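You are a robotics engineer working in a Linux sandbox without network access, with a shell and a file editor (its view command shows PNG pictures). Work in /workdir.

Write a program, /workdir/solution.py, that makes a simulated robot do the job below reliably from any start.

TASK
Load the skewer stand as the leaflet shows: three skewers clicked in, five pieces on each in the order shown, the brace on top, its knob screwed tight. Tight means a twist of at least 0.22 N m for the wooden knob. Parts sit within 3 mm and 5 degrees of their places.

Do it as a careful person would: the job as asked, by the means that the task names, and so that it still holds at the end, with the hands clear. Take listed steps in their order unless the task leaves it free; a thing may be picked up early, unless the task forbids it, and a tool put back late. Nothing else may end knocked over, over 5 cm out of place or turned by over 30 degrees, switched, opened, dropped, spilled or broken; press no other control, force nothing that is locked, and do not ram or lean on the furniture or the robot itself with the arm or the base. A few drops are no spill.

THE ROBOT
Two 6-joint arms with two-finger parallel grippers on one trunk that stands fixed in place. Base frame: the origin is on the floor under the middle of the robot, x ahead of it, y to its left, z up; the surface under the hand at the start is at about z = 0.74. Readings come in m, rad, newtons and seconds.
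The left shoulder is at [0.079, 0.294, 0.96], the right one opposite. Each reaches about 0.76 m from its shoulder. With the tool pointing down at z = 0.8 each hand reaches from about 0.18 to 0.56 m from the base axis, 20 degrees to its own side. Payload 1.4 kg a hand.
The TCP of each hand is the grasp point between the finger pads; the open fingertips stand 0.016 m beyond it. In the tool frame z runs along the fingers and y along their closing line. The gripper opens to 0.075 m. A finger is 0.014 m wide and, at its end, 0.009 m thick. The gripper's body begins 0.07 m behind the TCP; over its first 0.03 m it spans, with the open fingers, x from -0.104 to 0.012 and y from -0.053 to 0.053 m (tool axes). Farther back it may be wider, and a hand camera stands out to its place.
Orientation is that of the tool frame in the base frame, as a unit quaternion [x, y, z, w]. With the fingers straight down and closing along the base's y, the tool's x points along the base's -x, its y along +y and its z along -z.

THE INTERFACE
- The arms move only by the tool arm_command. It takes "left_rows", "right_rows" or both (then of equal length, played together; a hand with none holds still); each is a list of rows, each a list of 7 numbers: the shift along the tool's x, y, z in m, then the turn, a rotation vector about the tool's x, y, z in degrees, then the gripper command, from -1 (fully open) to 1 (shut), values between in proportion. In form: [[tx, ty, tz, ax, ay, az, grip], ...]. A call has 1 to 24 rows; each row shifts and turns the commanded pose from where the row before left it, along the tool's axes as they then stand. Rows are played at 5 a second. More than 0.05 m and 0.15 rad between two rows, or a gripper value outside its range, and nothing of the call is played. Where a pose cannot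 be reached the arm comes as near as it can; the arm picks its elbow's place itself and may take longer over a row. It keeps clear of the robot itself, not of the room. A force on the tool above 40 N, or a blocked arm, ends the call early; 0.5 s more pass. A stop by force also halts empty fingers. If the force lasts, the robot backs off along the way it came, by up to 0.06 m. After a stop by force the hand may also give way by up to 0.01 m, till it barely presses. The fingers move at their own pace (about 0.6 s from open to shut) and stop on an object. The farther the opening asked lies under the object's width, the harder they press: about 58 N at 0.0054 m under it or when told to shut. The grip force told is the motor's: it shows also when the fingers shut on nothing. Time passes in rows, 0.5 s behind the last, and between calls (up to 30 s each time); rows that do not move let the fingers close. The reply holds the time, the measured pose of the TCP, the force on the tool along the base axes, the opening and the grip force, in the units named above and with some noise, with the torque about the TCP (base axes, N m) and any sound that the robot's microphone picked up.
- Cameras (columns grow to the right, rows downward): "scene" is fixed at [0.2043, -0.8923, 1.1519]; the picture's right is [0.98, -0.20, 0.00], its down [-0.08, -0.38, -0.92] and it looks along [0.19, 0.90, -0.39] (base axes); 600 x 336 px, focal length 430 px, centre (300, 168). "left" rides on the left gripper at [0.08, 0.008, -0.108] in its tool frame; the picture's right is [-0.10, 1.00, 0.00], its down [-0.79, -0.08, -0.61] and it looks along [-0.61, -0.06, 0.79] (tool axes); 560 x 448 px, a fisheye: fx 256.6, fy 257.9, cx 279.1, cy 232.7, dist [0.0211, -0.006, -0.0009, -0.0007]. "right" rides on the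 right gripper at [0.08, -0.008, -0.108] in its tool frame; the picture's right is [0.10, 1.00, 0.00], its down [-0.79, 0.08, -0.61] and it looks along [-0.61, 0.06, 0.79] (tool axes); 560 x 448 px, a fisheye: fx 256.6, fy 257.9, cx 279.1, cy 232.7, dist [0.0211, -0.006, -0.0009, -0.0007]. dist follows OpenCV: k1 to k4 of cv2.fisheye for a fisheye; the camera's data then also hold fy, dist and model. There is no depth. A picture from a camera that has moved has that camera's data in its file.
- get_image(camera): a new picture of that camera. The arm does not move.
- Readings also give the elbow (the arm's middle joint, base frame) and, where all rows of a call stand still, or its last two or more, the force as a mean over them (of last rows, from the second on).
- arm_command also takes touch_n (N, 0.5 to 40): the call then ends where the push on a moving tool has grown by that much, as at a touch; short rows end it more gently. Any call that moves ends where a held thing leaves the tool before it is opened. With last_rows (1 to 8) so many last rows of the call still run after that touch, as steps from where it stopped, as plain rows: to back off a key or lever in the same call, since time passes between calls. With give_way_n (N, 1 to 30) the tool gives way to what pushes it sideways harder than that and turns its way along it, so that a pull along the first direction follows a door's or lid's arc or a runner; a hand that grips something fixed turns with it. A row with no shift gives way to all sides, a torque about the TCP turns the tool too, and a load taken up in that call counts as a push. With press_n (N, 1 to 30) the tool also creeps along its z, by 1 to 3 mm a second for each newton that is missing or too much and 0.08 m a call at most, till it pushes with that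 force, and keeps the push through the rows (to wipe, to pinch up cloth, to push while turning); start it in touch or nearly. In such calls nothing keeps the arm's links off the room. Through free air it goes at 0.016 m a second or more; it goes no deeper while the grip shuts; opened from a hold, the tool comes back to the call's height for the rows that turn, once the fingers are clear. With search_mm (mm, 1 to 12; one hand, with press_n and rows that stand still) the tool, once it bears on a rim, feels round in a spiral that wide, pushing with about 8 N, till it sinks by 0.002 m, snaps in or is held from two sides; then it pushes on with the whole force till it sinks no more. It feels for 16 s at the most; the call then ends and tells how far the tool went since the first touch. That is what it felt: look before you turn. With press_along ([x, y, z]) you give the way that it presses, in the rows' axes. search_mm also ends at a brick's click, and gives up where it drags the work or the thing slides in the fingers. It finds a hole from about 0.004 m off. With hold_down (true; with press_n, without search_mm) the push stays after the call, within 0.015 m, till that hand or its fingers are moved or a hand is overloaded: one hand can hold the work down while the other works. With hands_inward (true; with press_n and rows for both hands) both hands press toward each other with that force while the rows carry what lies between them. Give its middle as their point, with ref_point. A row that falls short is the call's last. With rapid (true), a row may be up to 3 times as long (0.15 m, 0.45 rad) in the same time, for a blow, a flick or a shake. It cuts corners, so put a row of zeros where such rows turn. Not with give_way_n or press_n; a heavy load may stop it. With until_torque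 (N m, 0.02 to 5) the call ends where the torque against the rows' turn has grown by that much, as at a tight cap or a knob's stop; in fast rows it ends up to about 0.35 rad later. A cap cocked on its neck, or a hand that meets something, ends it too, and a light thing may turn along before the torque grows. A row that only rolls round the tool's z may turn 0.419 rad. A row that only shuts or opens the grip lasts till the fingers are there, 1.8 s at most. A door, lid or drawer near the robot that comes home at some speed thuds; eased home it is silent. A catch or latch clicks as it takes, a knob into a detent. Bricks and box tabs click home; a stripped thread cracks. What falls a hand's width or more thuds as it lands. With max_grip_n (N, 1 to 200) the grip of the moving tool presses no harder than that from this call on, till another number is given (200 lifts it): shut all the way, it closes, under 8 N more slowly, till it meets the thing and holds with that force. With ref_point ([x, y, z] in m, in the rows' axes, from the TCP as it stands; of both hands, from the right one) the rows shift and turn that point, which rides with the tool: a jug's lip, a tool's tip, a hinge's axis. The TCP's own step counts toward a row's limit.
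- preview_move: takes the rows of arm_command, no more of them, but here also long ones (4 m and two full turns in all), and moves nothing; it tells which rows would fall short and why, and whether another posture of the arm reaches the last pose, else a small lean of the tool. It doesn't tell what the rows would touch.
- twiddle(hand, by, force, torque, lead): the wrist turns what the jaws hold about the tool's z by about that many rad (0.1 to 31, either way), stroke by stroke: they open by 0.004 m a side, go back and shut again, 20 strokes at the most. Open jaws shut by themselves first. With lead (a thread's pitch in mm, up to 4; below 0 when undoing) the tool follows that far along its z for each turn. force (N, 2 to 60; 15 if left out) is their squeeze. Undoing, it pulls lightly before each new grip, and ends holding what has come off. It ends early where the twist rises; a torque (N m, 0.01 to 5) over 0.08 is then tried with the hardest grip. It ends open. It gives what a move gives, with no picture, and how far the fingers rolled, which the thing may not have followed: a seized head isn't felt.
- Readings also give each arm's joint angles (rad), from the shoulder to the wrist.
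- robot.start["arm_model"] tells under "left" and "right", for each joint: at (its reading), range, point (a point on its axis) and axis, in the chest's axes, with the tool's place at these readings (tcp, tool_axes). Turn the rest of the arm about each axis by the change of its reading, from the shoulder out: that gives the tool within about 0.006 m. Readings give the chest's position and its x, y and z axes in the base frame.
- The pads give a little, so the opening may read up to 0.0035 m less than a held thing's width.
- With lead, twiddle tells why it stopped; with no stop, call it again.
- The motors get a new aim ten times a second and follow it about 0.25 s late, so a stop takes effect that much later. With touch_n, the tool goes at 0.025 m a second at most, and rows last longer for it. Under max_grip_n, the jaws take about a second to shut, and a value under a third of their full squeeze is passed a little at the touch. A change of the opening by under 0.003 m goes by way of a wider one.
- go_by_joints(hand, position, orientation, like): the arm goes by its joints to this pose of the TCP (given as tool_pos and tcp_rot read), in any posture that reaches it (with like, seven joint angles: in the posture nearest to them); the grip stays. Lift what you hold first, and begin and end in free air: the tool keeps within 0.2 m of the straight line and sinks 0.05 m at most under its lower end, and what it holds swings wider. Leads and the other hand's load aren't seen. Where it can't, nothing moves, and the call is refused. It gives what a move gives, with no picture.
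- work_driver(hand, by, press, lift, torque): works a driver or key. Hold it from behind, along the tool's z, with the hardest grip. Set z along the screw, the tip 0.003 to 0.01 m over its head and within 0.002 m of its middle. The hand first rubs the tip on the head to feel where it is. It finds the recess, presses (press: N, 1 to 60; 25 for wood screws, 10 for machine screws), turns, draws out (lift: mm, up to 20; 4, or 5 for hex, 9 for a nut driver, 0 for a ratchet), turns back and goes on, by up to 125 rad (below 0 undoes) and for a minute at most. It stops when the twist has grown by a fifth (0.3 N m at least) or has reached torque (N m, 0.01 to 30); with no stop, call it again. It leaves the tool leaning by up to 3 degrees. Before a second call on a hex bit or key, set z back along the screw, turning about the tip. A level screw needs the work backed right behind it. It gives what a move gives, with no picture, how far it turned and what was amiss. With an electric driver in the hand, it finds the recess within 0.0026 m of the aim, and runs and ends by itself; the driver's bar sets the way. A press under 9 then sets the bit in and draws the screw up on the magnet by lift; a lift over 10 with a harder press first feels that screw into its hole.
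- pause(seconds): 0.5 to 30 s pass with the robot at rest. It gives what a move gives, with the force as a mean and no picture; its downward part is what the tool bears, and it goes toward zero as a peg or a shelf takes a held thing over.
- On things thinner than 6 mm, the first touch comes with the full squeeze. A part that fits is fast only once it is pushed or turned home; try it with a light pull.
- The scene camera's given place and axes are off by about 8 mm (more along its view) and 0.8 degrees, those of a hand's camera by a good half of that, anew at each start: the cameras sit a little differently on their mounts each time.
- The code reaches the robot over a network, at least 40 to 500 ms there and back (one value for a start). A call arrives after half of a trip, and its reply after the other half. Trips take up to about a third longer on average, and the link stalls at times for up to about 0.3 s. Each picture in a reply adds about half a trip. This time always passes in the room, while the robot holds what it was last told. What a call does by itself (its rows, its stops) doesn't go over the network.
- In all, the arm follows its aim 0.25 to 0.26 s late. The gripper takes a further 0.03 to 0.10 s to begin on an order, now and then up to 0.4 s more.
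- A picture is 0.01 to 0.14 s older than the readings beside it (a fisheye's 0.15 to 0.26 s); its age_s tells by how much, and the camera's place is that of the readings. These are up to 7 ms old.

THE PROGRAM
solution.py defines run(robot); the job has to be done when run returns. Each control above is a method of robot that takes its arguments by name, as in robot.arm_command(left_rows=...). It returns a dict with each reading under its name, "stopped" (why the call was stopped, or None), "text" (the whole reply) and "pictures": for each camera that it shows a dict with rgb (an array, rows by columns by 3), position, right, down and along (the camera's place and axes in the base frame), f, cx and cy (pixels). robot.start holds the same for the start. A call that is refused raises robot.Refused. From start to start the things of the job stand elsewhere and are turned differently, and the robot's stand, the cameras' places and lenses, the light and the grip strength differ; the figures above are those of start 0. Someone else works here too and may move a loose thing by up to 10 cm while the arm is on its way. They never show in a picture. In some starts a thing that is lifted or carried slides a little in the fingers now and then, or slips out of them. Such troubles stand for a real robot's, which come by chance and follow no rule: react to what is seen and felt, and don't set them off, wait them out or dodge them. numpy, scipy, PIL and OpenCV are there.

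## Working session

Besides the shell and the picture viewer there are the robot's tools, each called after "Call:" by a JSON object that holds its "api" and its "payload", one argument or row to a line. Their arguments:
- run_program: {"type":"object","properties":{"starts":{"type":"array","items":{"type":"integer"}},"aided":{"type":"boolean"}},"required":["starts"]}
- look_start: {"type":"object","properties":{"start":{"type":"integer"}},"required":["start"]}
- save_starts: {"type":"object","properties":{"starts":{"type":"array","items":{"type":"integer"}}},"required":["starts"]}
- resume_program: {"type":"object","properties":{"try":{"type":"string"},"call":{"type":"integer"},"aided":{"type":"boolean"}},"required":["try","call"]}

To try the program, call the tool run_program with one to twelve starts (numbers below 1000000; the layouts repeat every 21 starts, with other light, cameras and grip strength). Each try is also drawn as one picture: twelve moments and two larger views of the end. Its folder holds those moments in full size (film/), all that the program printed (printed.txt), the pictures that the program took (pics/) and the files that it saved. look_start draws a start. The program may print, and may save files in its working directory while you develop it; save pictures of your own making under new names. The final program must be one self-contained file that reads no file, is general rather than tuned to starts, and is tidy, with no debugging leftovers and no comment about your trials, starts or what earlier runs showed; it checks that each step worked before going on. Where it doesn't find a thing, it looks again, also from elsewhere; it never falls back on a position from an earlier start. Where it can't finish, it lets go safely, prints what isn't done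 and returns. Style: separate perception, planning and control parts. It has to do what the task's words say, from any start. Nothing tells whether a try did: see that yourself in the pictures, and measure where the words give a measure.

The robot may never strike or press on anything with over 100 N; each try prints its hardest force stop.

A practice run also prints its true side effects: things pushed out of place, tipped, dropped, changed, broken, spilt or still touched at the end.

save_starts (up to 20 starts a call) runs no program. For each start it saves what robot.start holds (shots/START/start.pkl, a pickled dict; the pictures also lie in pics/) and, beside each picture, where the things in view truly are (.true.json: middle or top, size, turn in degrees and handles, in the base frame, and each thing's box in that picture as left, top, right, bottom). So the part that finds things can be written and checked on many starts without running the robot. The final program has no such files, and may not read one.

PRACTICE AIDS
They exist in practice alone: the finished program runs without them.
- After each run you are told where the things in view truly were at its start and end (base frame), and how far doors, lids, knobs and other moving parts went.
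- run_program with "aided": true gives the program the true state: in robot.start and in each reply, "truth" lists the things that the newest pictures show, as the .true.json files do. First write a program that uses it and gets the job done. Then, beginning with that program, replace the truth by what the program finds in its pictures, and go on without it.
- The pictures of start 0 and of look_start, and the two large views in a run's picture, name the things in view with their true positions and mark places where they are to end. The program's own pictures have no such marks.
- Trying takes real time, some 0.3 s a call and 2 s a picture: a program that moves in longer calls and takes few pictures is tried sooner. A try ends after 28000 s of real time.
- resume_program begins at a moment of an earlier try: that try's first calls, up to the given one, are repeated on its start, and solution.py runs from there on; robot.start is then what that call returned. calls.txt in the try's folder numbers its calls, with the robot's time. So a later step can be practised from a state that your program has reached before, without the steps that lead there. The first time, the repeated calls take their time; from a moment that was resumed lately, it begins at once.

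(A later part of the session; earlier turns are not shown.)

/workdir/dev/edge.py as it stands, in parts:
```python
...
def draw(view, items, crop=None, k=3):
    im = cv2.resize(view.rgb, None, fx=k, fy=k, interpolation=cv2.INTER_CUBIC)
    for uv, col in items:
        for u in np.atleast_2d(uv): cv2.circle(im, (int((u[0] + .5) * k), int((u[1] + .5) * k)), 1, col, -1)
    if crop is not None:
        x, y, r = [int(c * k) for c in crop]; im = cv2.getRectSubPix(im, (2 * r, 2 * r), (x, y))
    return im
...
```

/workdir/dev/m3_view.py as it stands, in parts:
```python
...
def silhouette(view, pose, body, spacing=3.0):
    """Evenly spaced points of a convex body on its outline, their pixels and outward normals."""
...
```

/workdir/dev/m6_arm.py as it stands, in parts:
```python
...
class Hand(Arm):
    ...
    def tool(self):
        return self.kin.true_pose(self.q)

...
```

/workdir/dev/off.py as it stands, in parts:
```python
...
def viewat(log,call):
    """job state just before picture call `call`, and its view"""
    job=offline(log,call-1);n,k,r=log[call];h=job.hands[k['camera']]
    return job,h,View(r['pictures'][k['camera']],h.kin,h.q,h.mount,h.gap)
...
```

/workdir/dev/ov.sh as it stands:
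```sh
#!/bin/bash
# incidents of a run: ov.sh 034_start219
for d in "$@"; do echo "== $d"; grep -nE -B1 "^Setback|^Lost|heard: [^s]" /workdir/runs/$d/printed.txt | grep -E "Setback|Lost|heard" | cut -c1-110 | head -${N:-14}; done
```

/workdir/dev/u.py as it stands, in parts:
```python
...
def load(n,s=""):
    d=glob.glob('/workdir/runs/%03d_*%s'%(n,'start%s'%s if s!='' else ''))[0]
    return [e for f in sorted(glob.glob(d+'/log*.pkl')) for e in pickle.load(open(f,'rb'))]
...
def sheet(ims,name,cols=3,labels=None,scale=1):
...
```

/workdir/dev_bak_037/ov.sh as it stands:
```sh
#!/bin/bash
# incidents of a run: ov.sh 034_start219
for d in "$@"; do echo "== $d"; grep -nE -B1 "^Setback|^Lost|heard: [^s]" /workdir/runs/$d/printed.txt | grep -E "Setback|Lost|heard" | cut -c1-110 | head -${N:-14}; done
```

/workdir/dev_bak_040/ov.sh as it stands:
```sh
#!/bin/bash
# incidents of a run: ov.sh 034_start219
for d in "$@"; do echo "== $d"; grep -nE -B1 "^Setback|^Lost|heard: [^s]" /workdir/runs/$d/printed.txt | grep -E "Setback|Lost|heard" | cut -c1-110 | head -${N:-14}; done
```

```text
truly, at the start (base frame, m): skewer stand middle [0.465, -0.07, 0.831], turned -90.0 degrees; three-armed brace middle [0.407, -0.389, 0.773], turned -69.0 degrees; red onion piece middle [0.416, 0.135, 0.759], turned -91.0 degrees; red onion piece middle [0.59, 0.293, 0.759], turned 21.0 degrees; red onion piece middle [0.297, 0.252, 0.749], turned 103.0 degrees; pork cube middle [0.671, 0.216, 0.753], turned 31.0 degrees; pork cube middle [0.663, 0.328, 0.753], turned 31.0 degrees; pork cube middle [0.302, 0.029, 0.753], turned 35.0 degrees; pickle chunk middle [0.443, 0.348, 0.749], turned -25.0 degrees; pickle chunk middle [0.626, -0.075, 0.749], turned 113.0 degrees; pickle chunk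 middle [0.55, 0.194, 0.759], turned 154.0 degrees; smoked sausage chunk middle [0.526, 0.348, 0.751], turned -16.0 degrees; smoked sausage chunk middle [0.365, 0.292, 0.761], turned -7.0 degrees; smoked sausage chunk middle [0.578, 0.079, 0.756], turned -174.0 degrees; pineapple chunk middle [0.338, 0.342, 0.75], turned -106.0 degrees; pineapple chunk middle [0.617, -0.008, 0.75], turned -136.0 degrees
truly, at the end (base frame, m): skewer stand middle [0.465, -0.07, 0.831], turned -90.0 degrees; three-armed brace middle [0.474, -0.084, 0.902], turned 31.0 degrees; red onion piece middle [0.497, -0.126, 0.779], turned -110.0 degrees; red onion piece middle [0.497, -0.014, 0.779], turned -10.0 degrees; red onion piece middle [0.401, -0.071, 0.779], turned 52.0 degrees; pork cube middle [0.498, -0.015, 0.802], turned -30.0 degrees; pork cube middle [0.402, -0.07, 0.802], turned -43.0 degrees; pork cube middle [0.496, -0.126, 0.802], turned 177.0 degrees; pickle chunk middle [0.498, -0.015, 0.825], turned -67.0 degrees; pickle chunk middle [0.498, -0.125, 0.825], turned 88.0 degrees; pickle chunk middle [0.402, -0.07, 0.825], turned 161.0 degrees; smoked sausage chunk middle [0.402, -0.07, 0.846], turned -98.0 degrees; smoked sausage chunk middle [0.497, -0.126, 0.846], turned -44.0 degrees; smoked sausage chunk middle [0.498, -0.014, 0.846], turned -154.0 degrees; pineapple chunk middle [0.401, -0.069, 0.867], turned 135.0 degrees; pineapple chunk middle [0.496, -0.125, 0.867], turned -149.0 degrees
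.40', '179: 0.10']
    examine [-1.94 -1.68  1.16] tilt 1 agree 0.84
    at [0.13 2.23 3.42] [-1.41 -1.32 -0.53] agree 0.74 short [-3.48  1.34 -1.36]
    gap 33.6 held [ 0.06  1.1  -1.19]
    in hand [-0.48 -0.44  0.39] [-1.21 -0.1  -2.76] agree 0.62
    stand [-1.31  3.71  2.32] [ 0.2  -0.02  0.67] agree 0.59
    miss [-3.89  5.45] height 21.1 lean 3.2
      aim [0.04 0.67] twist 0.0 height 7.8
    in hand [-0.58 -0.29  0.85] [-0.67  0.4  -3.74] agree 0.41
    stand [-1.1   2.86  1.78] [0.21 0.03 0.47] agree 0.56
    miss [ 0.78 -0.42] height 8.0 lean 0.5
      aim [ 0.78 -0.42] twist 0.0 height 8.0
      aim [ 0.07 -0.79] twist 0.0 height 8.5
      aim [ 0.84 -0.34] twist 0.0 height 8.2
      aim [ 0.02 -0.46] twist 0.0 height 8.4
    dipped 0.9 off [0.05 1.86] F [-0.5  0.8 -0.1]
    thread: below mouth 0.9 then 4.6 [-0.7 -2.1 -2.5]
    stand [0.44 2.75 2.57] [0.45 0.07 0.4 ] agree 0.50
    shows 0.80901444
    stand [1.62 2.53 0.88] [ 0.46 -0.12 -0.1 ] agree 0.48
[518] tighten right angle 2.44 tilt 15 [458.7  -71.58 944.87]
    stroke [454.07 -67.46 201.31] F [-0.9 -1.3 -0.4] M [ 0.35 -0.14 -0.01]
    stroke [454.22 -68.33 209.34] F [-0.3 -0.3  1.4] M [-0.35  0.32  0.01]
    stroke [454.01 -67.86 205.85] F [ 0.2 -0.1  0.7] M [ 0.28 -0.18  0.07]
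    stroke [453.47 -68.06 203.53] F [-1.3 -1.2  0.7] M [0.09 0.01 0.01]
    stroke [453.31 -67.28 204.87] F [-4.2 -3.1 -0.1] M [ 0.43 -0.3  -0.01]
    stroke [453.84 -67.56 204.  ] F [-3.5 -3.8 -0.3] M [ 0.5  -0.38 -0.01]
    stroke [453.82 -67.64 204.47] F [-1.9 -1.9 -0.7] M [ 0.27 -0.22  0.01]
    stroke [453.2  -67.27 201.37] F [-2.8 -3.1  0.3] M [ 0.34 -0.21  0.02]
    stroke [452.94 -67.2  201.73] F [-2.6 -3.3 -0.2] M [ 0.45 -0.28  0.03]
    stroke [452.73 -66.59 202.27] F [-3.  -1.3 -0.1] M [ 0.27 -0.08  0.03]
    stroke [453.37 -67.2  201.42] F [-3.2 -3.  -0.5] M [ 0.41 -0.25  0.02]
    stroke [452.93 -66.97 202.67] F [-2.6 -1.2 -0.2] M [ 0.17 -0.11 -0.01]
    stroke [453.02 -67.18 201.49] F [-4.3 -3.   0.1] M [ 0.55 -0.35  0.04]
    stroke [452.5  -66.12 201.4 ] F [-2.9 -2.4  0.2] M [ 0.48 -0.23  0.04]
    > 577 stopped in row 18 (right hand): the torque grew by the amount asked; the commanded pose is now the measured on
    stroke [451.05 -69.92 200.07] F [0.7 0.2 2.7] M [ 0.11 -0.04 -0.07]
      twist 0.11 [ 0.13 -0.04  0.04] az 82.5
      twist 0.22 [0.13 0.02 0.15] az 82.4
      twist 0.35 [ 0.17 -0.02  0.28] az 82.1
      twist 0.42 [0.1  0.03 0.35] az 81.3
The stand is loaded and its knob is tight.

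start 438: the program ran to its end; ended at 1289 s after 911 calls; force stops 0; side effects: none; picture: runs/041_start438/film.png
truly, at the start (base frame, m): skewer stand middle [0.465, -0.07, 0.831], turned -90.0 degrees; three-armed brace middle [0.533, -0.494, 0.75], turned 18.0 degrees; red onion piece middle [0.452, 0.256, 0.759], turned 149.0 degrees; red onion piece middle [0.692, 0.272, 0.749], turned -98.0 degrees; red onion piece middle [0.559, 0.139, 0.759], turned 137.0 degrees; pork cube middle [0.449, 0.341, 0.753], turned 96.0 degrees; pork cube middle [0.65, 0.35, 0.753], turned -107.0 degrees; pork cube middle [0.549, 0.258, 0.763], turned -29.0 degrees; pickle chunk middle [0.577, 0.349, 0.749], turned 123.0 degrees; pickle chunk middle [0.626, 0.047, 0.749], turned -126.0 degrees; pickle chunk middle [0.324, 0.282, 0.759], turned -41.0 degrees; smoked sausage chunk middle [0.499, 0.32, 0.756], turned 88.0 degrees; smoked sausage chunk middle [0.293, 0.18, 0.751], turned 126.0 degrees; smoked sausage chunk middle [0.633, 0.232, 0.761], turned 85.0 degrees; pineapple chunk middle [0.301, 0.101, 0.75], turned -173.0 degrees; pineapple chunk middle [0.491, 0.103, 0.76], turned 116.0 degrees
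truly, at the end (base frame, m): skewer stand middle [0.465, -0.07, 0.831], turned -90.0 degrees; three-armed brace middle [0.534, -0.493, 0.747], turned 18.0 degrees; red onion piece middle [0.452, 0.256, 0.759], turned 149.0 degrees; red onion piece middle [0.692, 0.272, 0.749], turned -98.0 degrees; red onion piece middle [0.559, 0.139, 0.759], turned 137.0 degrees; pork cube middle [0.449, 0.341, 0.753], turned 96.0 degrees; pork cube middle [0.65, 0.35, 0.753], turned -107.0 degrees; pork cube middle [0.549, 0.258, 0.763], turned -29.0 degrees; pickle chunk middle [0.577, 0.349, 0.749], turned 123.0 degrees; pickle chunk middle [0.626, 0.047, 0.749], turned -126.0 degrees; pickle chunk middle [0.324, 0.282, 0.759], turned -41.0 degrees; smoked sausage chunk middle [0.499, 0.32, 0.756], turned 88.0 degrees; smoked sausage chunk middle [0.293, 0.18, 0.751], turned 126.0 degrees; smoked sausage chunk middle [0.633, 0.232, 0.761], turned 85.0 degrees; pineapple chunk middle [0.301, 0.101, 0.75], turned -173.0 degrees; pineapple chunk middle [0.491, 0.103, 0.76], turned 116.0 degrees
ew onion [697.15 267.22 749.07] tilt 0 score 1.09 4
    new sausage [638.14 227.75 761.55] tilt 0 score 1.08 4
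    new pineapple [388.69 321.92 751.23] tilt 0 score 1.06 4
    new pickle [581.85 344.77 749.91] tilt 0 score 1.05 4
    new pickle [330.25 278.93 760.52] tilt 0 score 0.98 4
    new pineapple [306.46  98.82 750.85] tilt 0 score 0.98 4
    new onion [458.36 252.6  759.61] tilt 0 score 0.96 4
    new pork [656.53 345.52 753.2 ] tilt 0 score 0.87 4
    new pork [456.77 339.81 751.39] tilt 0 score 0.84 4
    new sausage [298.36 177.61 752.07] tilt 0 score 0.84 4
    new sausage [505.18 316.4  755.53] tilt 17 score 0.80 4
    new knob [ 657.47 -435.07  766.79] tilt 0 score 0.96 4
search 885 12 {'skewer': 0, 'onion': 3, 'pork': 3, 'pickle': 3, 'sausage': 3, 'pineapple': 3, 'brace': 1, 'knob': 1}
Setback with the skewer: it isn't to be seen
    follow stand [-0.75  0.03  0.  ] [0.53, 0.33, 0.33, 0.35, 0.46, 0.53, 0.46, 0.37, 0.34, 0.35, 0.33]
    new onion [456.98 252.65 759.62] tilt 0 score 1.12 4
    new onion [562.96 134.86 759.63] tilt 0 score 1.12 4
    new pineapple [387.91 321.67 751.51] tilt 0 score 1.12 4
    new pineapple [494.87  99.7  760.65] tilt 0 score 1.12 4
    new pickle [629.57  42.56 749.11] tilt 0 score 1.12 4
    new pork [553.66 253.77 763.7 ] tilt 0 score 1.10 4
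    new sausage [638.23 227.55 761.05] tilt 0 score 1.07 4
    new pickle [329.57 279.19 760.76] tilt 0 score 1.06 4
    new onion [696.34 267.05 748.74] tilt 0 score 1.04 4
    new pickle [581.98 344.49 749.18] tilt 0 score 1.03 4
    new pineapple [306.07  98.44 751.1 ] tilt 0 score 0.99 4
    new pork [454.76 337.86 753.23] tilt 0 score 0.92 4
    new pork [655.05 344.34 753.36] tilt 0 score 0.84 4
    new sausage [297.17 177.76 752.83] tilt 0 score 0.84 4
    new sausage [504.15 316.18 756.58] tilt 22 score 0.93 3
    new knob [ 658.55 -435.43  765.58] tilt 0 score 0.89 4
search 910 12 {'skewer': 0, 'onion': 3, 'pork': 3, 'pickle': 3, 'sausage': 3, 'pineapple': 3, 'brace': 1, 'knob': 1}
Traceback (most recent call last):
  File "solution.py", line 2350, in run
    job.work()
    ~~~~~~~~^^
  File "solution.py", line 1939, in work
    self.load_stand()
    ~~~~~~~~~~~~~~~^^
  File "solution.py", line 1949, in load_stand
    raise Setback(f"no {kind.name} is to be had")
<run_path>.Setback: no skewer is to be had
Giving up: no skewer is to be had
Not done: 1 x skewer, 3 x onion, 3 x pork, 3 x pickle, 3 x sausage, 3 x pineapple, 1 x brace, 1 x knob, tightening the knob

start 440: the program ran to its end; ended at 969 s after 565 calls; force stops 0; side effects: none; picture: runs/041_start440/film.png
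truly, at the start (base frame, m): skewer stand middle [0.365, -0.12, 0.831], turned -90.0 degrees; three-armed brace middle [0.28, -0.424, 0.773], turned -88.0 degrees; red onion piece middle [0.345, 0.237, 0.759], turned -117.0 degrees; red onion piece middle [0.209, 0.224, 0.755], turned 100.0 degrees; red onion piece middle [0.469, 0.281, 0.749], turned 68.0 degrees; pork cube middle [0.526, -0.018, 0.753], turned 40.0 degrees; pork cube middle [0.542, 0.285, 0.753], turned 70.0 degrees; pork cube middle [0.398, 0.031, 0.759], turned 126.0 degrees; pickle chunk middle [0.268, 0.235, 0.759], turned 85.0 degrees; pickle chunk middle [0.421, 0.138, 0.759], turned 13.0 degrees; pickle chunk middle [0.192, 0.006, 0.749], turned -6.0 degrees; smoked sausage chunk middle [0.402, 0.285, 0.751], turned -92.0 degrees; smoked sausage chunk middle [0.477, 0.116, 0.761], turned 30.0 degrees; smoked sausage chunk middle [0.472, 0.018, 0.756], turned 1.0 degrees; pineapple chunk middle [0.265, 0.307, 0.75], turned 55.0 degrees; pineapple chunk middle [0.254, 0.085, 0.76], turned -101.0 degrees
truly, at the end (base frame, m): skewer stand middle [0.365, -0.12, 0.831], turned -90.0 degrees; three-armed brace middle [0.372, -0.133, 0.902], turned 30.0 degrees; red onion piece middle [0.398, -0.176, 0.779], turned -143.0 degrees; red onion piece middle [0.397, -0.064, 0.779], turned 141.0 degrees; red onion piece middle [0.301, -0.12, 0.779], turned 129.0 degrees; pork cube middle [0.397, -0.177, 0.802], turned 30.0 degrees; pork cube middle [0.301, -0.119, 0.802], turned -15.0 degrees; pork cube middle [0.398, -0.065, 0.802], turned 135.0 degrees; pickle chunk middle [0.397, -0.064, 0.825], turned 120.0 degrees; pickle chunk middle [0.301, -0.12, 0.825], turned -44.0 degrees; pickle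 chunk middle [0.396, -0.176, 0.825], turned -94.0 degrees; smoked sausage chunk middle [0.396, -0.064, 0.846], turned -75.0 degrees; smoked sausage chunk middle [0.301, -0.119, 0.846], turned -21.0 degrees; smoked sausage chunk middle [0.397, -0.176, 0.846], turned 97.0 degrees; pineapple chunk middle [0.302, -0.119, 0.867], turned -59.0 degrees; pineapple chunk middle [0.396, -0.176, 0.867], turned -164.0 degrees
0.51  0.17] agree 0.75
    shows [-0.18  0.16 -0.49] [-0.68  0.1   0.1 ] agree 0.66
[470 737s] knob right [ 540.37 -400.8   766.75] to [ 361.34 -115.6   944.  ] cost 0.17 tilt 18 hold 18
    ways ['1: 0.89', '62: 0.73', '24: 0.48', '28: 0.46']
    examine [-2.44 -2.69  0.25] tilt 1 agree 0.89
    at [ 0.48  1.87 -0.51] [-0.59  0.35  0.28] agree 0.90 short [ 0.2  -0.1  -0.65]
    gap 33.7 held [ 0.2  -0.11 -0.65]
    in hand [-0.79  0.54  1.22] [ 0.41 -1.    0.72] agree 0.78
    stand [-0.23  3.83  0.99] [ 0.29 -0.23  0.22] agree 0.80
    miss [-0.7  1.4] height 18.8 lean 0.6
      aim [ 2.08 -0.04] twist 0.0 height 7.4
      aim [0.28 1.15] twist 0.0 height 6.9
    in hand [-0.44  0.48  0.59] [ 0.58 24.98 -0.31] agree 0.90
    stand [0.19 2.86 1.07] [ 0.21 -0.28  0.06] agree 0.74
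    miss [0.68 0.95] height 7.4 lean 0.6
      aim [0.68 0.95] twist 0.0 height 7.4
      aim [-1.23 -0.67] twist 0.0 height 7.6
      aim [-0.52 -0.25] twist 0.0 height 7.5
    dipped 3.6 off [0.28 1.07] F [-0.9  0.1 -0.7]
    thread: below mouth 3.6 then 5.8 [ 0.  -0.8 -0.9]
    stand [ 1.81 -2.06  1.89] [-0.28 -0.49  0.48] agree 0.69
    shows 0.7839148
    stand [-0.1   3.98  2.47] [ 0.62 -0.22  0.15] agree 0.54
[492] tighten right angle 3.49 tilt 0 [ 360.46 -113.84  946.46]
    stroke [ 360.07 -113.24  209.04] F [2.4 1.  2.3] M [-0.1   0.23  0.07]
    stroke [ 360.88 -114.55  205.43] F [0.9 1.4 0.6] M [-0.07  0.1   0.05]
    stroke [ 360.24 -114.47  205.51] F [1.5 0.2 0. ] M [-0.02 -0.01  0.06]
    stroke [ 361.05 -115.24  204.17] F [ 1.8  1.8 -0.1] M [-0.14  0.42  0.05]
    stroke [ 360.91 -114.01  204.8 ] F [1.4 0.1 0.9] M [-0.05  0.06  0.06]
    stroke [ 360.35 -114.06  204.25] F [3.6 1.2 0.8] M [-0.08  0.22  0.03]
    stroke [ 360.77 -114.44  202.47] F [0.8 0.7 0.7] M [-0.04  0.03  0.03]
    stroke [ 360.36 -114.28  202.06] F [2.5 1.5 0.6] M [-0.25  0.55  0.03]
    stroke [ 360.76 -114.97  200.85] F [2.2 0.7 2. ] M [-0.15  0.33  0.03]
    stroke [ 360.73 -114.48  201.14] F [1.5 1.  0.3] M [-0.06  0.09  0.03]
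    > 555 stopped in row 13 (right hand): the torque grew by the amount asked; the commanded pose is now the measured on
    stroke [ 361.55 -116.05  200.62] F [-0.9  0.9  2.1] M [-0.14 -0.22 -0.05]
      twist 0.15 [-0.17 -0.27  0.1 ] az 144.7
      twist 0.19 [-0.13 -0.16  0.14] az 144.5
      twist 0.20 [-0.06 -0.11  0.15] az 144.5
      twist 0.37 [ 0.01 -0.01  0.32] az 144.3
      twist 0.41 [ 0.03 -0.19  0.36] az 143.9
The stand is loaded and its knob is tight.
```

```bash
cd /workdir; for s in 436 438; do echo == $s; grep -nE "^\[|Setback|survey|search|heard|left the tool" runs/041_start$s/printed.txt | cut -c1-170 | head -70; done; cd dev; N=30 ./ov.sh 041_start421 041_start422 041_start423 041_start425 041_start432 041_start437 041_start440
```

```text
== 436
18:survey 24 stand [ 407.53 -116.12  740.  ] {'skewer': 3, 'onion': 3, 'pork': 3, 'pickle': 3, 'sausage': 3, 'pineapple': 3, 'brace': 1, 'knob': 1}
19:[24 26s] skewer right [ 493.42 -401.31  774.5 ] to [ 438.22 -172.29  770.5 ] cost 0.04 tilt 10 hold 10
52:    > 54 heard: snap
56:[57 75s] skewer right [ 502.33 -346.93  774.5 ] to [ 343.55 -114.61  770.5 ] cost 0.05 tilt 10 hold 10
61:    > 65 heard: thud
62:    > 65 stopped in row 14 (right hand): the held thing left the tool; the commanded pose is now the measured one
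63:Setback with the skewer: it slipped out of the jaws
81:search 91 12 {'skewer': 1, 'onion': 3, 'pork': 3, 'pickle': 3, 'sausage': 3, 'pineapple': 3, 'brace': 1, 'knob': 1}
82:[91 122s] skewer right [ 485.02 -455.95  774.5 ] to [440.36 -61.02 770.51] cost 0.08 tilt 10 hold 10
99:    > 109 heard: snap
103:Setback with the skewer: it isn't to be seen
121:search 140 12 {'skewer': 0, 'onion': 3, 'pork': 3, 'pickle': 3, 'sausage': 3, 'pineapple': 3, 'brace': 1, 'knob': 1}
122:Setback with the skewer: it isn't to be seen
140:search 164 11 {'skewer': 0, 'onion': 3, 'pork': 3, 'pickle': 3, 'sausage': 3, 'pineapple': 3, 'brace': 1, 'knob': 1}
141:Setback with the skewer: it isn't to be seen
159:search 190 12 {'skewer': 0, 'onion': 3, 'pork': 3, 'pickle': 3, 'sausage': 3, 'pineapple': 3, 'brace': 1, 'knob': 1}
160:Setback with the skewer: it isn't to be seen
178:search 215 12 {'skewer': 0, 'onion': 3, 'pork': 3, 'pickle': 3, 'sausage': 3, 'pineapple': 3, 'brace': 1, 'knob': 1}
187:    raise Setback(f"no {kind.name} is to be had")
188:<run_path>.Setback: no skewer is to be had
== 438
18:survey 24 stand [468.53 -73.88 740.  ] {'skewer': 3, 'onion': 3, 'pork': 3, 'pickle': 3, 'sausage': 3, 'pineapple': 3, 'brace': 1, 'knob': 1}
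19:[24 33s] skewer right [ 546.33 -279.87  774.5 ] to [ 500.02 -129.6   770.5 ] cost 0.14 tilt 18 hold 18
83:Setback with the skewer: out of reach
210:Setback with the skewer: it doesn't go on
304:Setback with the skewer: it doesn't go on
396:Setback with the skewer: it doesn't go on
515:Setback with the skewer: it doesn't go on
553:Setback with the skewer: out of reach
563:Setback with the skewer: out of reach
669:Setback with the skewer: it doesn't go on
745:Setback with the skewer: it doesn't go on
835:    > 701 stopped in row 5 (right hand): the held thing left the tool; the commanded pose is now the measured one
836:Setback with the skewer: it doesn't go on
854:search 727 12 {'skewer': 3, 'onion': 3, 'pork': 3, 'pickle': 3, 'sausage': 3, 'pineapple': 3, 'brace': 1, 'knob': 1}
855:[727 966s] skewer right [ 567.44 -361.08  774.5 ] to [ 500.14 -129.14  770.5 ] cost 0.98 tilt 30 hold -30
877:    > 756 heard: snap
881:[759 1024s] skewer right [ 552.33 -308.01  774.5 ] to [500.86 -18.29 770.5 ] cost 1.10 tilt 48 hold 48
898:    > 777 heard: snap
900:    > 779 heard: pop
938:    > 804 heard: snap
942:[807 1092s] skewer right [ 557.92 -333.99  774.5 ] to [404.5  -73.09 770.5 ] cost 0.25 tilt 25 hold 25
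946:Setback with the skewer: it isn't where it was
947:Setback with the skewer: it isn't to be seen
965:search 835 12 {'skewer': 0, 'onion': 3, 'pork': 3, 'pickle': 3, 'sausage': 3, 'pineapple': 3, 'brace': 1, 'knob': 1}
966:Setback with the skewer: it isn't to be seen
984:search 859 11 {'skewer': 0, 'onion': 3, 'pork': 3, 'pickle': 3, 'sausage': 3, 'pineapple': 3, 'brace': 1, 'knob': 1}
985:Setback with the skewer: it isn't to be seen
1003:search 885 12 {'skewer': 0, 'onion': 3, 'pork': 3, 'pickle': 3, 'sausage': 3, 'pineapple': 3, 'brace': 1, 'knob': 1}
1004:Setback with the skewer: it isn't to be seen
1022:search 910 12 {'skewer': 0, 'onion': 3, 'pork': 3, 'pickle': 3, 'sausage': 3, 'pineapple': 3, 'brace': 1, 'knob': 1}
1031:    raise Setback(f"no {kind.name} is to be had")
1032:<run_path>.Setback: no skewer is to be had
== 041_start421
121:Setback with the onion: it isn't where it was
128:Setback with the onion: it can't be put there as it is held
== 041_start422
228:Setback with the pork: it isn't where it was
229:Setback with the pork: it isn't to be seen
428:Setback with the pineapple: out of reach
== 041_start423
384:Setback with the knob: the jaws missed it
388:Setback with the knob: it isn't where it was
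== 041_start425
240:Setback with the sausage: it lies otherwise than it seemed
== 041_start432
== 041_start437
102:Setback with the onion: it isn't where it was
128:Setback with the onion: the jaws don't get round it
135:Setback with the onion: the jaws don't get round it
139:Setback with the onion: it lies otherwise than it seemed
== 041_start440
122:Setback with the onion: the jaws don't get round it
369:Setback with the pineapple: the jaws don't get round it
```

```bash
cd /workdir/dev; cat u.py off.py t72.py t73.py; cat t64.py | head -40
```

```text
import pickle,glob,cv2,numpy as np
def load(n,s=""):
    d=glob.glob('/workdir/runs/%03d_*%s'%(n,'start%s'%s if s!='' else ''))[0]
    return [e for f in sorted(glob.glob(d+'/log*.pkl')) for e in pickle.load(open(f,'rb'))]
def pics(log):
    out=[];st=dict(log[0][2])
    for n,k,r in log[1:]:
        if n=='get_image':
            p=dict(r['pictures'][k['camera']]);p['tag']=k.get('tag');p['side']=k['camera'];p['state']=dict(st);p['truth']=r.get('truth');out.append(p)
        elif 'clock' in r: st.update(r)
    return out
def sheet(ims,name,cols=3,labels=None,scale=1):
    ims=[np.ascontiguousarray(i[...,::-1]) for i in ims]
    if scale!=1: ims=[cv2.resize(i,None,fx=scale,fy=scale,interpolation=cv2.INTER_CUBIC if scale>1 else cv2.INTER_AREA) for i in ims]
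    H=max(i.shape[0] for i in ims);W=max(i.shape[1] for i in ims)
    ims=[cv2.copyMakeBorder(i,0,H-i.shape[0],0,W-i.shape[1],0) for i in ims]
    if labels:
        for i,l in zip(ims,labels): cv2.putText(i,str(l),(3,16),0,0.55,(0,255,255),1,cv2.LINE_AA)
    while len(ims)%cols: ims.append(ims[0]*0)
    cv2.imwrite(f'/workdir/v/{name}.png',np.vstack([np.hstack(ims[i:i+cols]) for i in range(0,len(ims),cols)]))
# offline job from a log: job=offline(log, call)
from lib import *
exec(compile(open('/workdir/dev/rec.py').read(),'rec.py','exec'))
class Fake:
    def __init__(s,log): s.start=log[0][2]; s.tag=''
def offline(log,call):
    job=Job(Fake(log));readings=job.hands['left'].readings
    for n,k,r in log[1:call+1]:
        if 'clock' in r: readings.update(r)
    restore(job,log[call+1][1]['snap']);return job
def viewat(log,call):
    """job state just before picture call `call`, and its view"""
    job=offline(log,call-1);n,k,r=log[call];h=job.hands[k['camera']]
    return job,h,View(r['pictures'][k['camera']],h.kin,h.q,h.mount,h.gap)
def tagged(log,word): return [i for i,(n,k,r) in enumerate(log) if n=='get_image' and k.get('tag','').startswith(word)]
np.set_printoptions(suppress=True,precision=3,linewidth=200)
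enc,dec=_enc,_dec
def cached(s):
    import pickle
    d,e=pickle.load(open('/workdir/dev/cache/scene_%d.pkl'%s,'rb'));S=Scene.__new__(Scene);S.__dict__={'tried':[],**_dec(d)};S.__dict__.setdefault('table',on_table([S.stand.p[0]+0.12,-0.035]))
    K,M=setup(load(7,0))
    for k in K: K[k].error=e[k]
    return K,S
def survey_views(log):
    first=min(i for i,(n,k,r) in enumerate(log) if k.get('snap') and k['snap']['scene'])
    job=offline(log,first);V=[]
    for c in [i for i,(n,k,r) in enumerate(log) if n=='get_image' and i<first][-12:]:
        n,k,r=log[c];h=job.hands[k['camera']]
        V.append(View(r['pictures'][k['camera']],h.kin,k['snap']['hands'][k['camera']]['q'],h.mount,0.075))
    return job,V
FULL=[(33,46),(33,211),(33,213),(33,218),(31,46),(31,57),(31,62),(20,44),(20,56),(20,53),(18,0),(18,7)]
from off import *
import sys
ims=[];lab=[]
for run,s,calls in eval(sys.argv[1]):
    log=load(run,s);P=[i for i,(n,k,r) in enumerate(log) if n=='get_image']
    for c in calls:
        c=min(i for i in P if i>=c)
        job,h,v=viewat(log,c);items=[]
        for t in job.scene.loose:
            if t.kind.skin and norm(t.pose.p-v.pose.p)<0.3: items.append((silhouette(v,t.pose,t.kind.body)[1],(0,255,255)))
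        ims.append(draw(v,items,k=1));lab.append('%d %d %s'%(s,c,log[c][1]['tag']))
sheet(ims,'a',3,lab)
from off import *
import sys
run,s,a,b=map(int,sys.argv[1:5])
log=load(run,s)
for c in range(a,b+1):
    n,k,r=log[c]
    if 'clock' not in r or n=='get_image': print(c,n,k.get('tag'));continue
    side='left' if 'left_rows' in k else 'right';job=offline(log,c);h=job.hands[side]
    print(c,side,len(k[side+'_rows']),{x:y for x,y in k.items() if x in('touch_n','max_grip_n')},'tip',(h.tool.point([0,0,.015])-TABLE*UP)/MM,'F',r[side+'_contact_force'],'M',r[side+'_moment'],'q',h.q,'gap %.1f'%(h.gap/MM),(r['stopped'] or '')[:30])
from off import *
import sys
ims=[]
for run,start,calls in eval(sys.argv[1]):
  log=load(run,start)
  for c in calls:
    c=min(tagged(log,'hover'),key=lambda i:abs(i-c))
    job,h,v=viewat(log,c);S=job.scene;kind=KINDS_[log[c][1]['tag'].split()[1]]
    t=min(S.of_kind(kind),key=lambda t:norm(t.pose.p-h.tool.point([0,0,.06])))
    old=t.pose;S.examine(v,t)
    print(c,old.p/MM,t.pose.p/MM,'lowest',(t.pose.points(kind.body)[:,2].min()-TABLE)/MM,'tool tilt %.0f'%(angle_between(h.tool.axis,-UP)/DEG))
    u=v.project(t.pose.p)
    ims.append(draw(v,[(silhouette(v,old,kind.body)[1],(0,255,0))]+overlay(v,t.pose,kind.close_up(v,t.pose)),(*u,55),4))
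sheet(ims,'a',3)
```

```bash
cd /workdir; sed -n 19,125p runs/041_start438/printed.txt | cut -c1-130 | grep -v "      aim"; cd dev; cat lib.py | tail -30
```

```text
[24 33s] skewer right [ 546.33 -279.87  774.5 ] to [ 500.02 -129.6   770.5 ] cost 0.14 tilt 18 hold 18
    ways ['1: 0.82']
    examine [-1.85 -1.51  1.4 ] tilt 1 agree 0.82
    at [-0.11 -1.23  0.37] [-0.18  0.18  0.03] agree 0.79 short [-0.82 -1.44  0.03]
    gap 4.6 held [ 3.05 -0.1   0.06]
    in hand [12.73 -1.67 -1.26] [ 0.96 -4.65 12.87] agree 0.87
    stand [-1.03  1.6   2.92] [0.1  0.57 0.06] agree 0.85
    miss [15.89 17.38] height 12.4 lean 8.7
    in hand [30.9  -2.72 -7.54] [ 0.76 -7.19  5.9 ] agree 0.79
    stand [-2.38  4.68  3.26] [0.6  0.77 0.12] agree 0.84
    miss [16.03 16.8 ] height 5.8 lean 11.9
    in hand [ 38.79  -0.42 -32.22] [0.08 2.35 0.69] agree 0.38
    stand [-2.92 -0.39  1.43] [-0.16  0.89 -0.01] agree 0.78
    miss [24.61 -8.09] height 22.2 lean 9.9
    in hand [-1.38  2.68 -7.49] [1.3  0.1  0.07] agree 0.25
    stand [ 0.42 -4.48  2.26] [-0.41  0.55 -0.47] agree 0.73
    miss [  5.68 -14.09] height 12.5 lean 6.9
    in hand [-22.35   4.89   7.01] [ 1.48 -3.03  2.79] agree 0.35
    stand [ 0.68 -7.2   0.79] [-0.72  0.43 -0.56] agree 0.71
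    miss [-60.11 -46.41] height 34.6 lean 43.8
    dipped 13.4 off [ 7.84 -4.79] F [ 2.1  0.4 -0.8]
    lowered 34.6 of 28.0 off [-0.91 -3.65] F [ 0.7  0.8 -1.2] gap 4.7
    lowered 26.9 of 28.0 off [3.44 0.2 ] F [-2.5 -0.4 -1.2] gap 4.7
    in hand [ 0.63  0.19 -0.02] [0.79 0.22 0.09] agree 0.70
    stand [ 1.66 -1.14  2.08] [-0.01  0.26 -0.12] agree 0.79
    miss [ 2.73 12.81] height -17.7 lean 3.9
    > 90 right hand out of reach, approached as far as the arm can: row 2 (row 2: joint 4 at its end (1 is at the shoul
    in hand [-6.21  0.77  0.54] [ 0.77 -3.02  0.03] agree 0.65
    stand [0.15 1.75 2.87] [0.19 0.24 0.13] agree 0.79
    miss [-8.62 -1.69] height 9.6 lean 5.8
Setback with the skewer: out of reach
    in hand [ 2.4  -1.93 -0.12] [-0.13  1.31  0.11] agree 0.00
    stand [0.39 4.85 2.28] [ 0.38 -0.18  0.11] agree 0.84
    miss [2.62 5.06] height 18.7 lean 0.2
    in hand [21.28  0.4  -4.24] [ -3.86   1.3  -17.36] agree 0.52
    stand [0.6  4.62 2.11] [ 0.37 -0.2   0.02] agree 0.79
    miss [-8.21 30.73] height 18.0 lean 16.1
    in hand [-21.86  -0.66  -0.99] [-0.37  0.64  6.35] agree 0.43
    stand [1.2  4.55 2.92] [ 0.49 -0.21 -0.01] agree 0.83
    miss [ 11.04 -47.85] height 19.1 lean 24.1
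    in hand [1.75 2.07 6.96] [0.86 1.1  8.54] agree 0.45
    stand [0.92 3.84 1.99] [ 0.51 -0.03 -0.01] agree 0.84
    miss [-5.02 26.74] height 6.9 lean 12.0
    in hand [ 4.   -1.62 -0.55] [0.22 2.19 0.12] agree 0.17
    stand [1.44 3.04 2.52] [ 0.48 -0.18 -0.17] agree 0.83
    miss [ 1.24 -0.43] height 3.9 lean 0.2
    dipped 6.5 off [-1.64 -1.27] F [-2.1 -1.1 -0.4]
    lowered 25.5 of 28.0 off [0.17 0.41] F [ 0.5  0.3 -0.2] gap 4.7
    lowered 28.9 of 28.0 off [-0.6  -0.19] F [ 0.7  0.8 -1.3] gap 4.7
    lowered 28.9 of 28.0 off [-0.6  -0.19] F [-0.3  0.3 -0.5] gap 4.7
    in hand [-2.79 -3.81  0.09] [-0.92 -1.41  0.04] agree 0.45
    stand [0.74 4.83 3.11] [ 0.56 -0.15  0.03] agree 0.81
    miss [-3.58 -3.22] height 9.9 lean 1.5
import time
np.set_printoptions(suppress=True,precision=3,linewidth=200)
def setup(log):
    st=log[0][2];K={s:Kinematics(st['arm_model'][s],np.array(st['chest position'])) for s in ('left','right')};M={}
    for s in K:
        M[s]=Pose(st[s+'_tool_pos'],Rotation.from_quat(st[s+'_tcp_rot']).as_matrix()).inverse()@camera_pose(st['pictures'][s])
    return K,M
def mkview(p,K,M):
    s=p['side'];q=np.array(p['state'][s+'_joint angles'])[K[s].joints]
    v=View(p,K[s],q,M[s],p['state'][s+'_finger_gap']);v.side=s;v.tag=p.get('tag');v.truth=p.get('truth');return v
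def draw(view, items, crop=None, k=2):
    im = cv2.resize(view.image.astype(np.uint8), None, fx=k, fy=k, interpolation=cv2.INTER_CUBIC)
    for uv, col in items:
        for u in np.atleast_2d(uv):
            if np.all(np.abs(u)<5000): cv2.circle(im, (int((u[0] + .5) * k), int((u[1] + .5) * k)), 1 if k>1 else 0, col, -1)
    if crop is not None:
        x, y, r = [int(c * k) for c in crop]; im = cv2.getRectSubPix(im, (2 * r, 2 * r), (x, y))
    else: im=im[:350*k]
    return im
def overlay(v,pose,parts,reach=2):
    P,e,n,ok=trace(v,pose,parts,reach)
    return [(v.project(pose.points(P)),(0,255,255)),(e[ok],(255,0,0))]
def calibrated(log,n=99):
    K,M=setup(log);P=pics(log)
    for sd in K:
        V=[mkview(p,K,M) for p in P[:n] if p['side']==sd and p['state'][sd+'_finger_gap']>0.07]
        if V: M[sd]=fit_mount(V[:6])
    V=[mkview(p,K,M) for p in P[:n]]
    res=calibrate(V)
    return K,M,res,V+[mkview(p,K,M) for p in P[n:]]
```

```bash
cd /workdir/dev; cat > _a.py <<'E'
from off import *
from u import *
log=load(41,438)
P=[i for i,(n,k,r) in enumerate(log) if n=='get_image' and i>24][:9]
ims=[];lab=[]
for c in P:
    job,h,v=viewat(log,c);items=[]
    if h.load:
        for part in h.load.kind.parts: items.append((silhouette(v,v.tool@h.load.taken,part.body,8)[1],(0,255,255)))
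    ims.append(draw(v,items,k=1));lab.append('%d %s'%(c,log[c][1]['tag']))
sheet(ims,'a',3,lab)
E
python _a.py; python t73.py 41 438 25 42
```

```text
25 left 12 {} tip [280.501 361.194 231.894] F [0.9, 0.1, 0.1] M [0.01, -0.01, 0.01] q [-0.23   0.017  1.791  1.372  1.569 -0.208] gap 75.0 
26 right 10 {} tip [ 531.633 -280.038  177.946] F [-1.5, -0.2, -1.0] M [0.02, 0.01, 0.0] q [0.047 0.66  1.14  1.021 1.583 0.112] gap 19.6 
27 get_image hover skewer
28 right 5 {} tip [ 537.007 -282.053  150.935] F [0.4, -0.2, -0.1] M [0.0, 0.04, -0.03] q [0.042 0.693 1.192 0.939 1.58  0.103] gap 19.6 
29 right 4 {'touch_n': 12} tip [ 544.103 -280.83   128.685] F [-1.3, -0.1, 0.0] M [-0.01, 0.04, 0.03] q [0.044 0.742 1.197 0.89  1.58  0.103] gap 19.6 
30 get_image at skewer
31 right 2 {} tip [ 547.306 -281.979  130.047] F [-2.6, 0.0, -0.8] M [0.04, -0.02, -0.02] q [0.044 0.74  1.197 0.878 1.587 0.103] gap 19.6 
32 right 2 {} tip [ 546.56  -282.007  129.939] F [0.7, -0.5, -0.6] M [0.01, -0.01, -0.01] q [0.044 0.74  1.197 0.881 1.587 0.103] gap 19.6 
33 right 1 {'max_grip_n': 200} tip [ 546.062 -282.026  129.867] F [-1.0, 0.1, -0.2] M [0.01, -0.01, -0.02] q [0.044 0.74  1.197 0.883 1.587 0.103] gap 4.6 
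34 right 5 {} tip [ 547.151 -281.622  156.759] F [-0.3, -0.2, -1.0] M [-0.03, 0.02, -0.01] q [0.044 0.738 1.093 0.991 1.585 0.103] gap 4.5 
35 right 9 {} tip [ 500.639 -136.716  154.389] F [2.9, 0.0, 0.0] M [-0.08, 0.0, 0.02] q [0.367 0.67  1.215 0.953 1.599 0.106] gap 4.5 
36 get_image over skewer
37 right 4 {} tip [ 488.977 -138.255  151.27 ] F [1.1, -1.6, 4.6] M [-0.35, 0.29, -0.01] q [0.372 0.524 1.478 0.738 1.599 0.115] gap 4.5 
38 right 2 {} tip [ 494.602 -138.041  152.106] F [-2.6, -3.0, 0.9] M [-0.42, 0.29, -0.02] q [0.368 0.525 1.478 0.716 1.6   0.12 ] gap 4.5 
39 right 2 {} tip [ 499.616 -137.64   151.538] F [-1.5, -3.6, 0.0] M [-0.47, 0.28, -0.01] q [0.363 0.527 1.482 0.691 1.597 0.129] gap 4.5 
40 right 2 {} tip [ 504.61  -138.442  151.573] F [-0.1, -3.1, 2.8] M [-0.54, 0.33, 0.0] q [0.354 0.527 1.487 0.667 1.59  0.14 ] gap 4.5 
41 right 2 {} tip [ 505.063 -139.883  151.085] F [-2.7, -3.8, 3.2] M [-0.55, 0.36, 0.07] q [0.344 0.527 1.489 0.665 1.574 0.147] gap 4.2 
42 right 2 {} tip [ 506.765 -141.659  151.427] F [-1.4, -3.1, 4.2] M [-0.64, 0.38, 0.03] q [0.332 0.527 1.489 0.661 1.557 0.155] gap 4.2 
```

View /workdir/v/a.png

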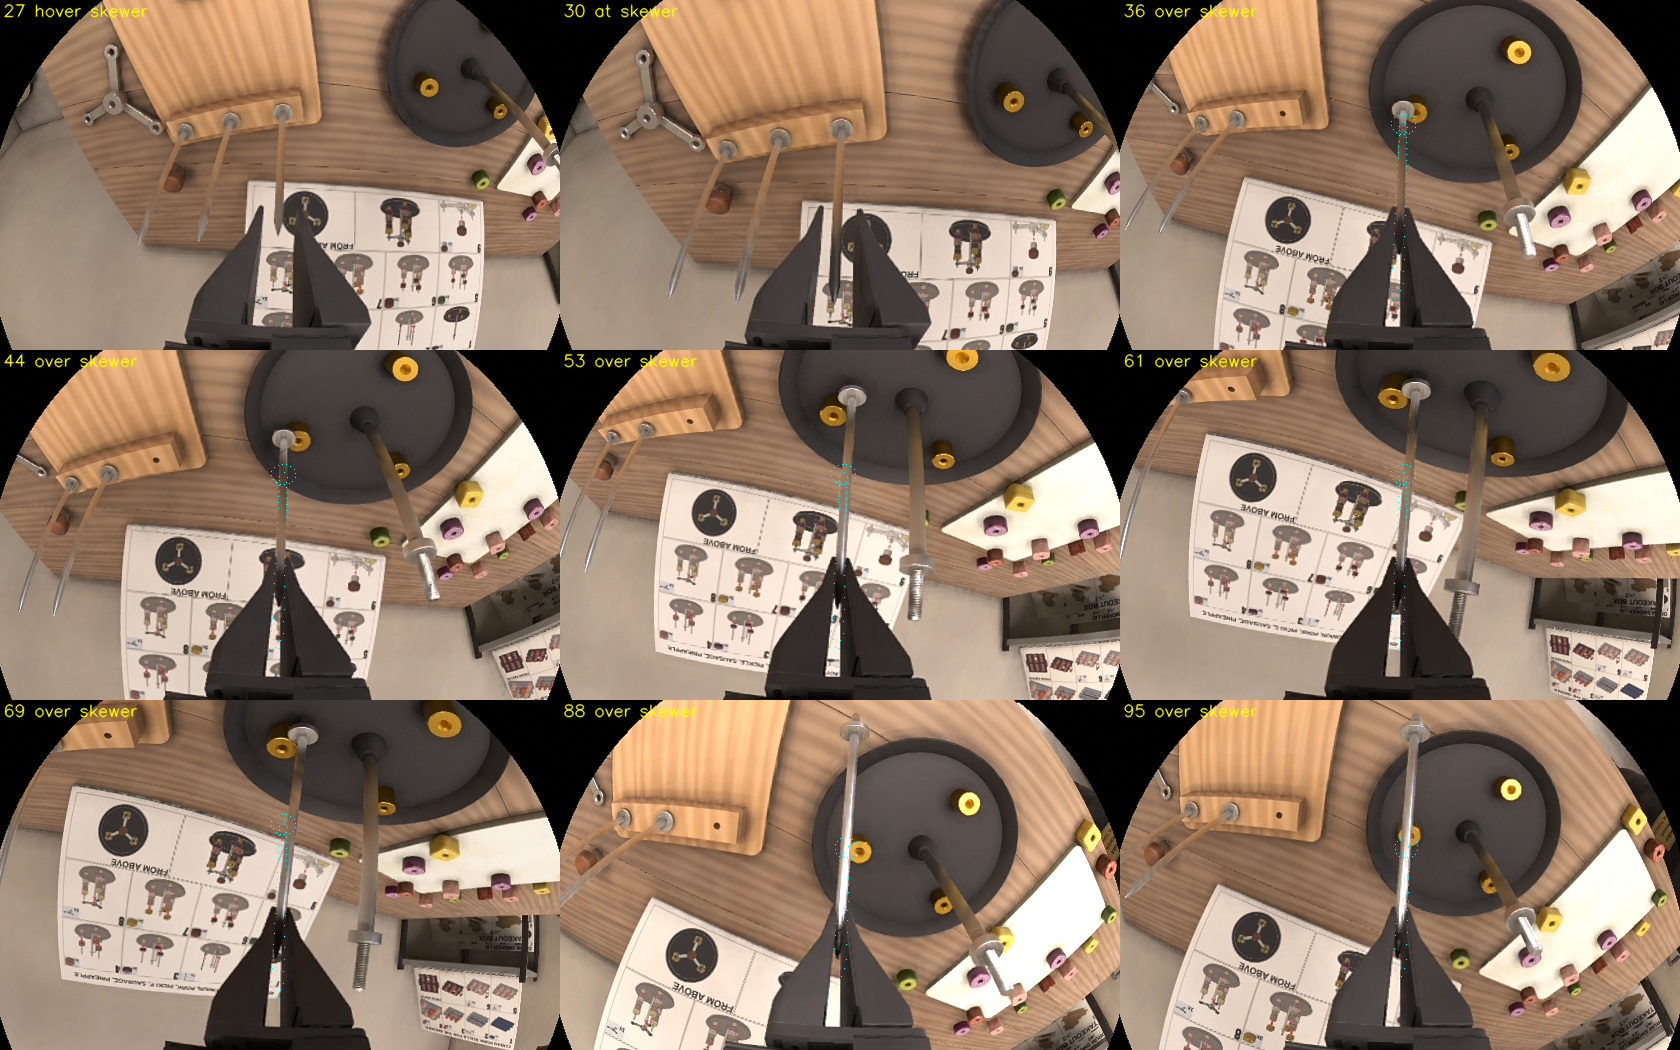

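```bash
cd /workdir/dev; cat > _a.py <<'E'
from off import *
from u import *
ims=[];lab=[]
for s,calls in ((424,(462,470,484,490,494,500)),(436,(67,71,75,79,83,89))):
  log=load(41,s)
  P=[i for i,(n,k,r) in enumerate(log) if n=='get_image']
  for c in calls:
    c=min(i for i in P if i>=c)
    job,h,v=viewat(log,c)
    ims.append(draw(v,[],k=1));lab.append('%d %d %s'%(s,c,log[c][1]['tag']))
sheet(ims,'a',3,lab)
E
python _a.py; python t73.py 41 424 466 476;  python t73.py 41 436 62 66
```

```text
466 get_image over knob
467 right 3 {} tip [ 463.5   -110.07   219.614] F [0.1, 1.3, -0.7] M [-0.01, 0.02, -0.02] q [ 0.305  0.368  1.477  0.895  1.058 -0.89 ] gap 33.3 
468 right 2 {} tip [ 460.561 -108.921  220.049] F [-0.5, -0.2, -0.9] M [-0.01, -0.05, -0.03] q [ 0.305  0.367  1.477  0.904  1.047 -0.888] gap 33.3 
469 right 2 {} tip [ 461.98  -108.99   220.882] F [-0.6, 0.0, -0.6] M [-0.02, 0.03, 0.03] q [ 0.304  0.367  1.475  0.901  1.047 -0.89 ] gap 33.3 
470 get_image over knob
471 right 4 {} tip [ 463.52  -108.516  208.108] F [-1.3, 0.0, 0.1] M [0.03, 0.0, -0.04] q [ 0.304  0.403  1.468  0.901  1.047 -0.89 ] gap 33.3 
472 right 19 {} tip [ 462.167 -110.108  206.568] F [-0.6, -1.9, -2.1] M [0.02, -0.03, 0.06] q [0.588 0.443 1.407 1.016 2.138 1.127] gap 32.4 
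473 right 2 {} tip [ 462.444 -112.155  206.347] F [-0.9, -0.2, -2.5] M [0.02, -0.05, -0.05] q [0.583 0.443 1.407 1.018 2.136 1.124] gap 32.4 
474 right 4 {} tip [ 460.002 -108.199  220.372] F [-0.9, -0.2, -0.7] M [0.0, -0.03, 0.01] q [0.585 0.443 1.346 1.08  2.114 1.119] gap 0.0 stopped in row 4 (right hand):
475 right 19 {} tip [ 460.321 -111.731  220.526] F [-0.6, -0.2, -0.3] M [-0.01, -0.03, 0.03] q [ 0.307  0.412  1.395  0.997  1.063 -0.916] gap 0.0 
476 right 16 {} tip [ 270.719 -417.607  232.59 ] F [0.5, -0.2, 1.1] M [0.03, -0.01, -0.01] q [-0.489  0.052  1.754  1.347  1.566 -0.264] gap 0.0 
62 get_image at skewer
63 right 1 {'max_grip_n': 200} tip [ 499.274 -350.409  127.775] F [-0.8, 0.2, 1.3] M [0.03, -0.01, -0.02] q [-0.131  0.695  1.262  0.963  1.564  0.122] gap 4.2 
64 right 5 {} tip [ 498.05  -348.99   154.522] F [-0.3, 0.1, -1.8] M [0.01, -0.02, -0.03] q [-0.129  0.691  1.162  1.079  1.562  0.122] gap 4.1 
65 right 14 {} tip [ 345.26  -117.388  161.077] F [0.4, -0.1, 0.5] M [0.02, -0.01, -0.02] q [ 0.565  0.232  1.81   0.88   1.477 -0.351] gap 0.4 stopped in row 14 (right hand)
66 right 15 {} tip [ 271.451 -419.475  236.091] F [-0.6, 1.0, -0.8] M [0.0, 0.01, -0.02] q [-0.499  0.063  1.723  1.328  1.56  -0.148] gap 0.4 
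```

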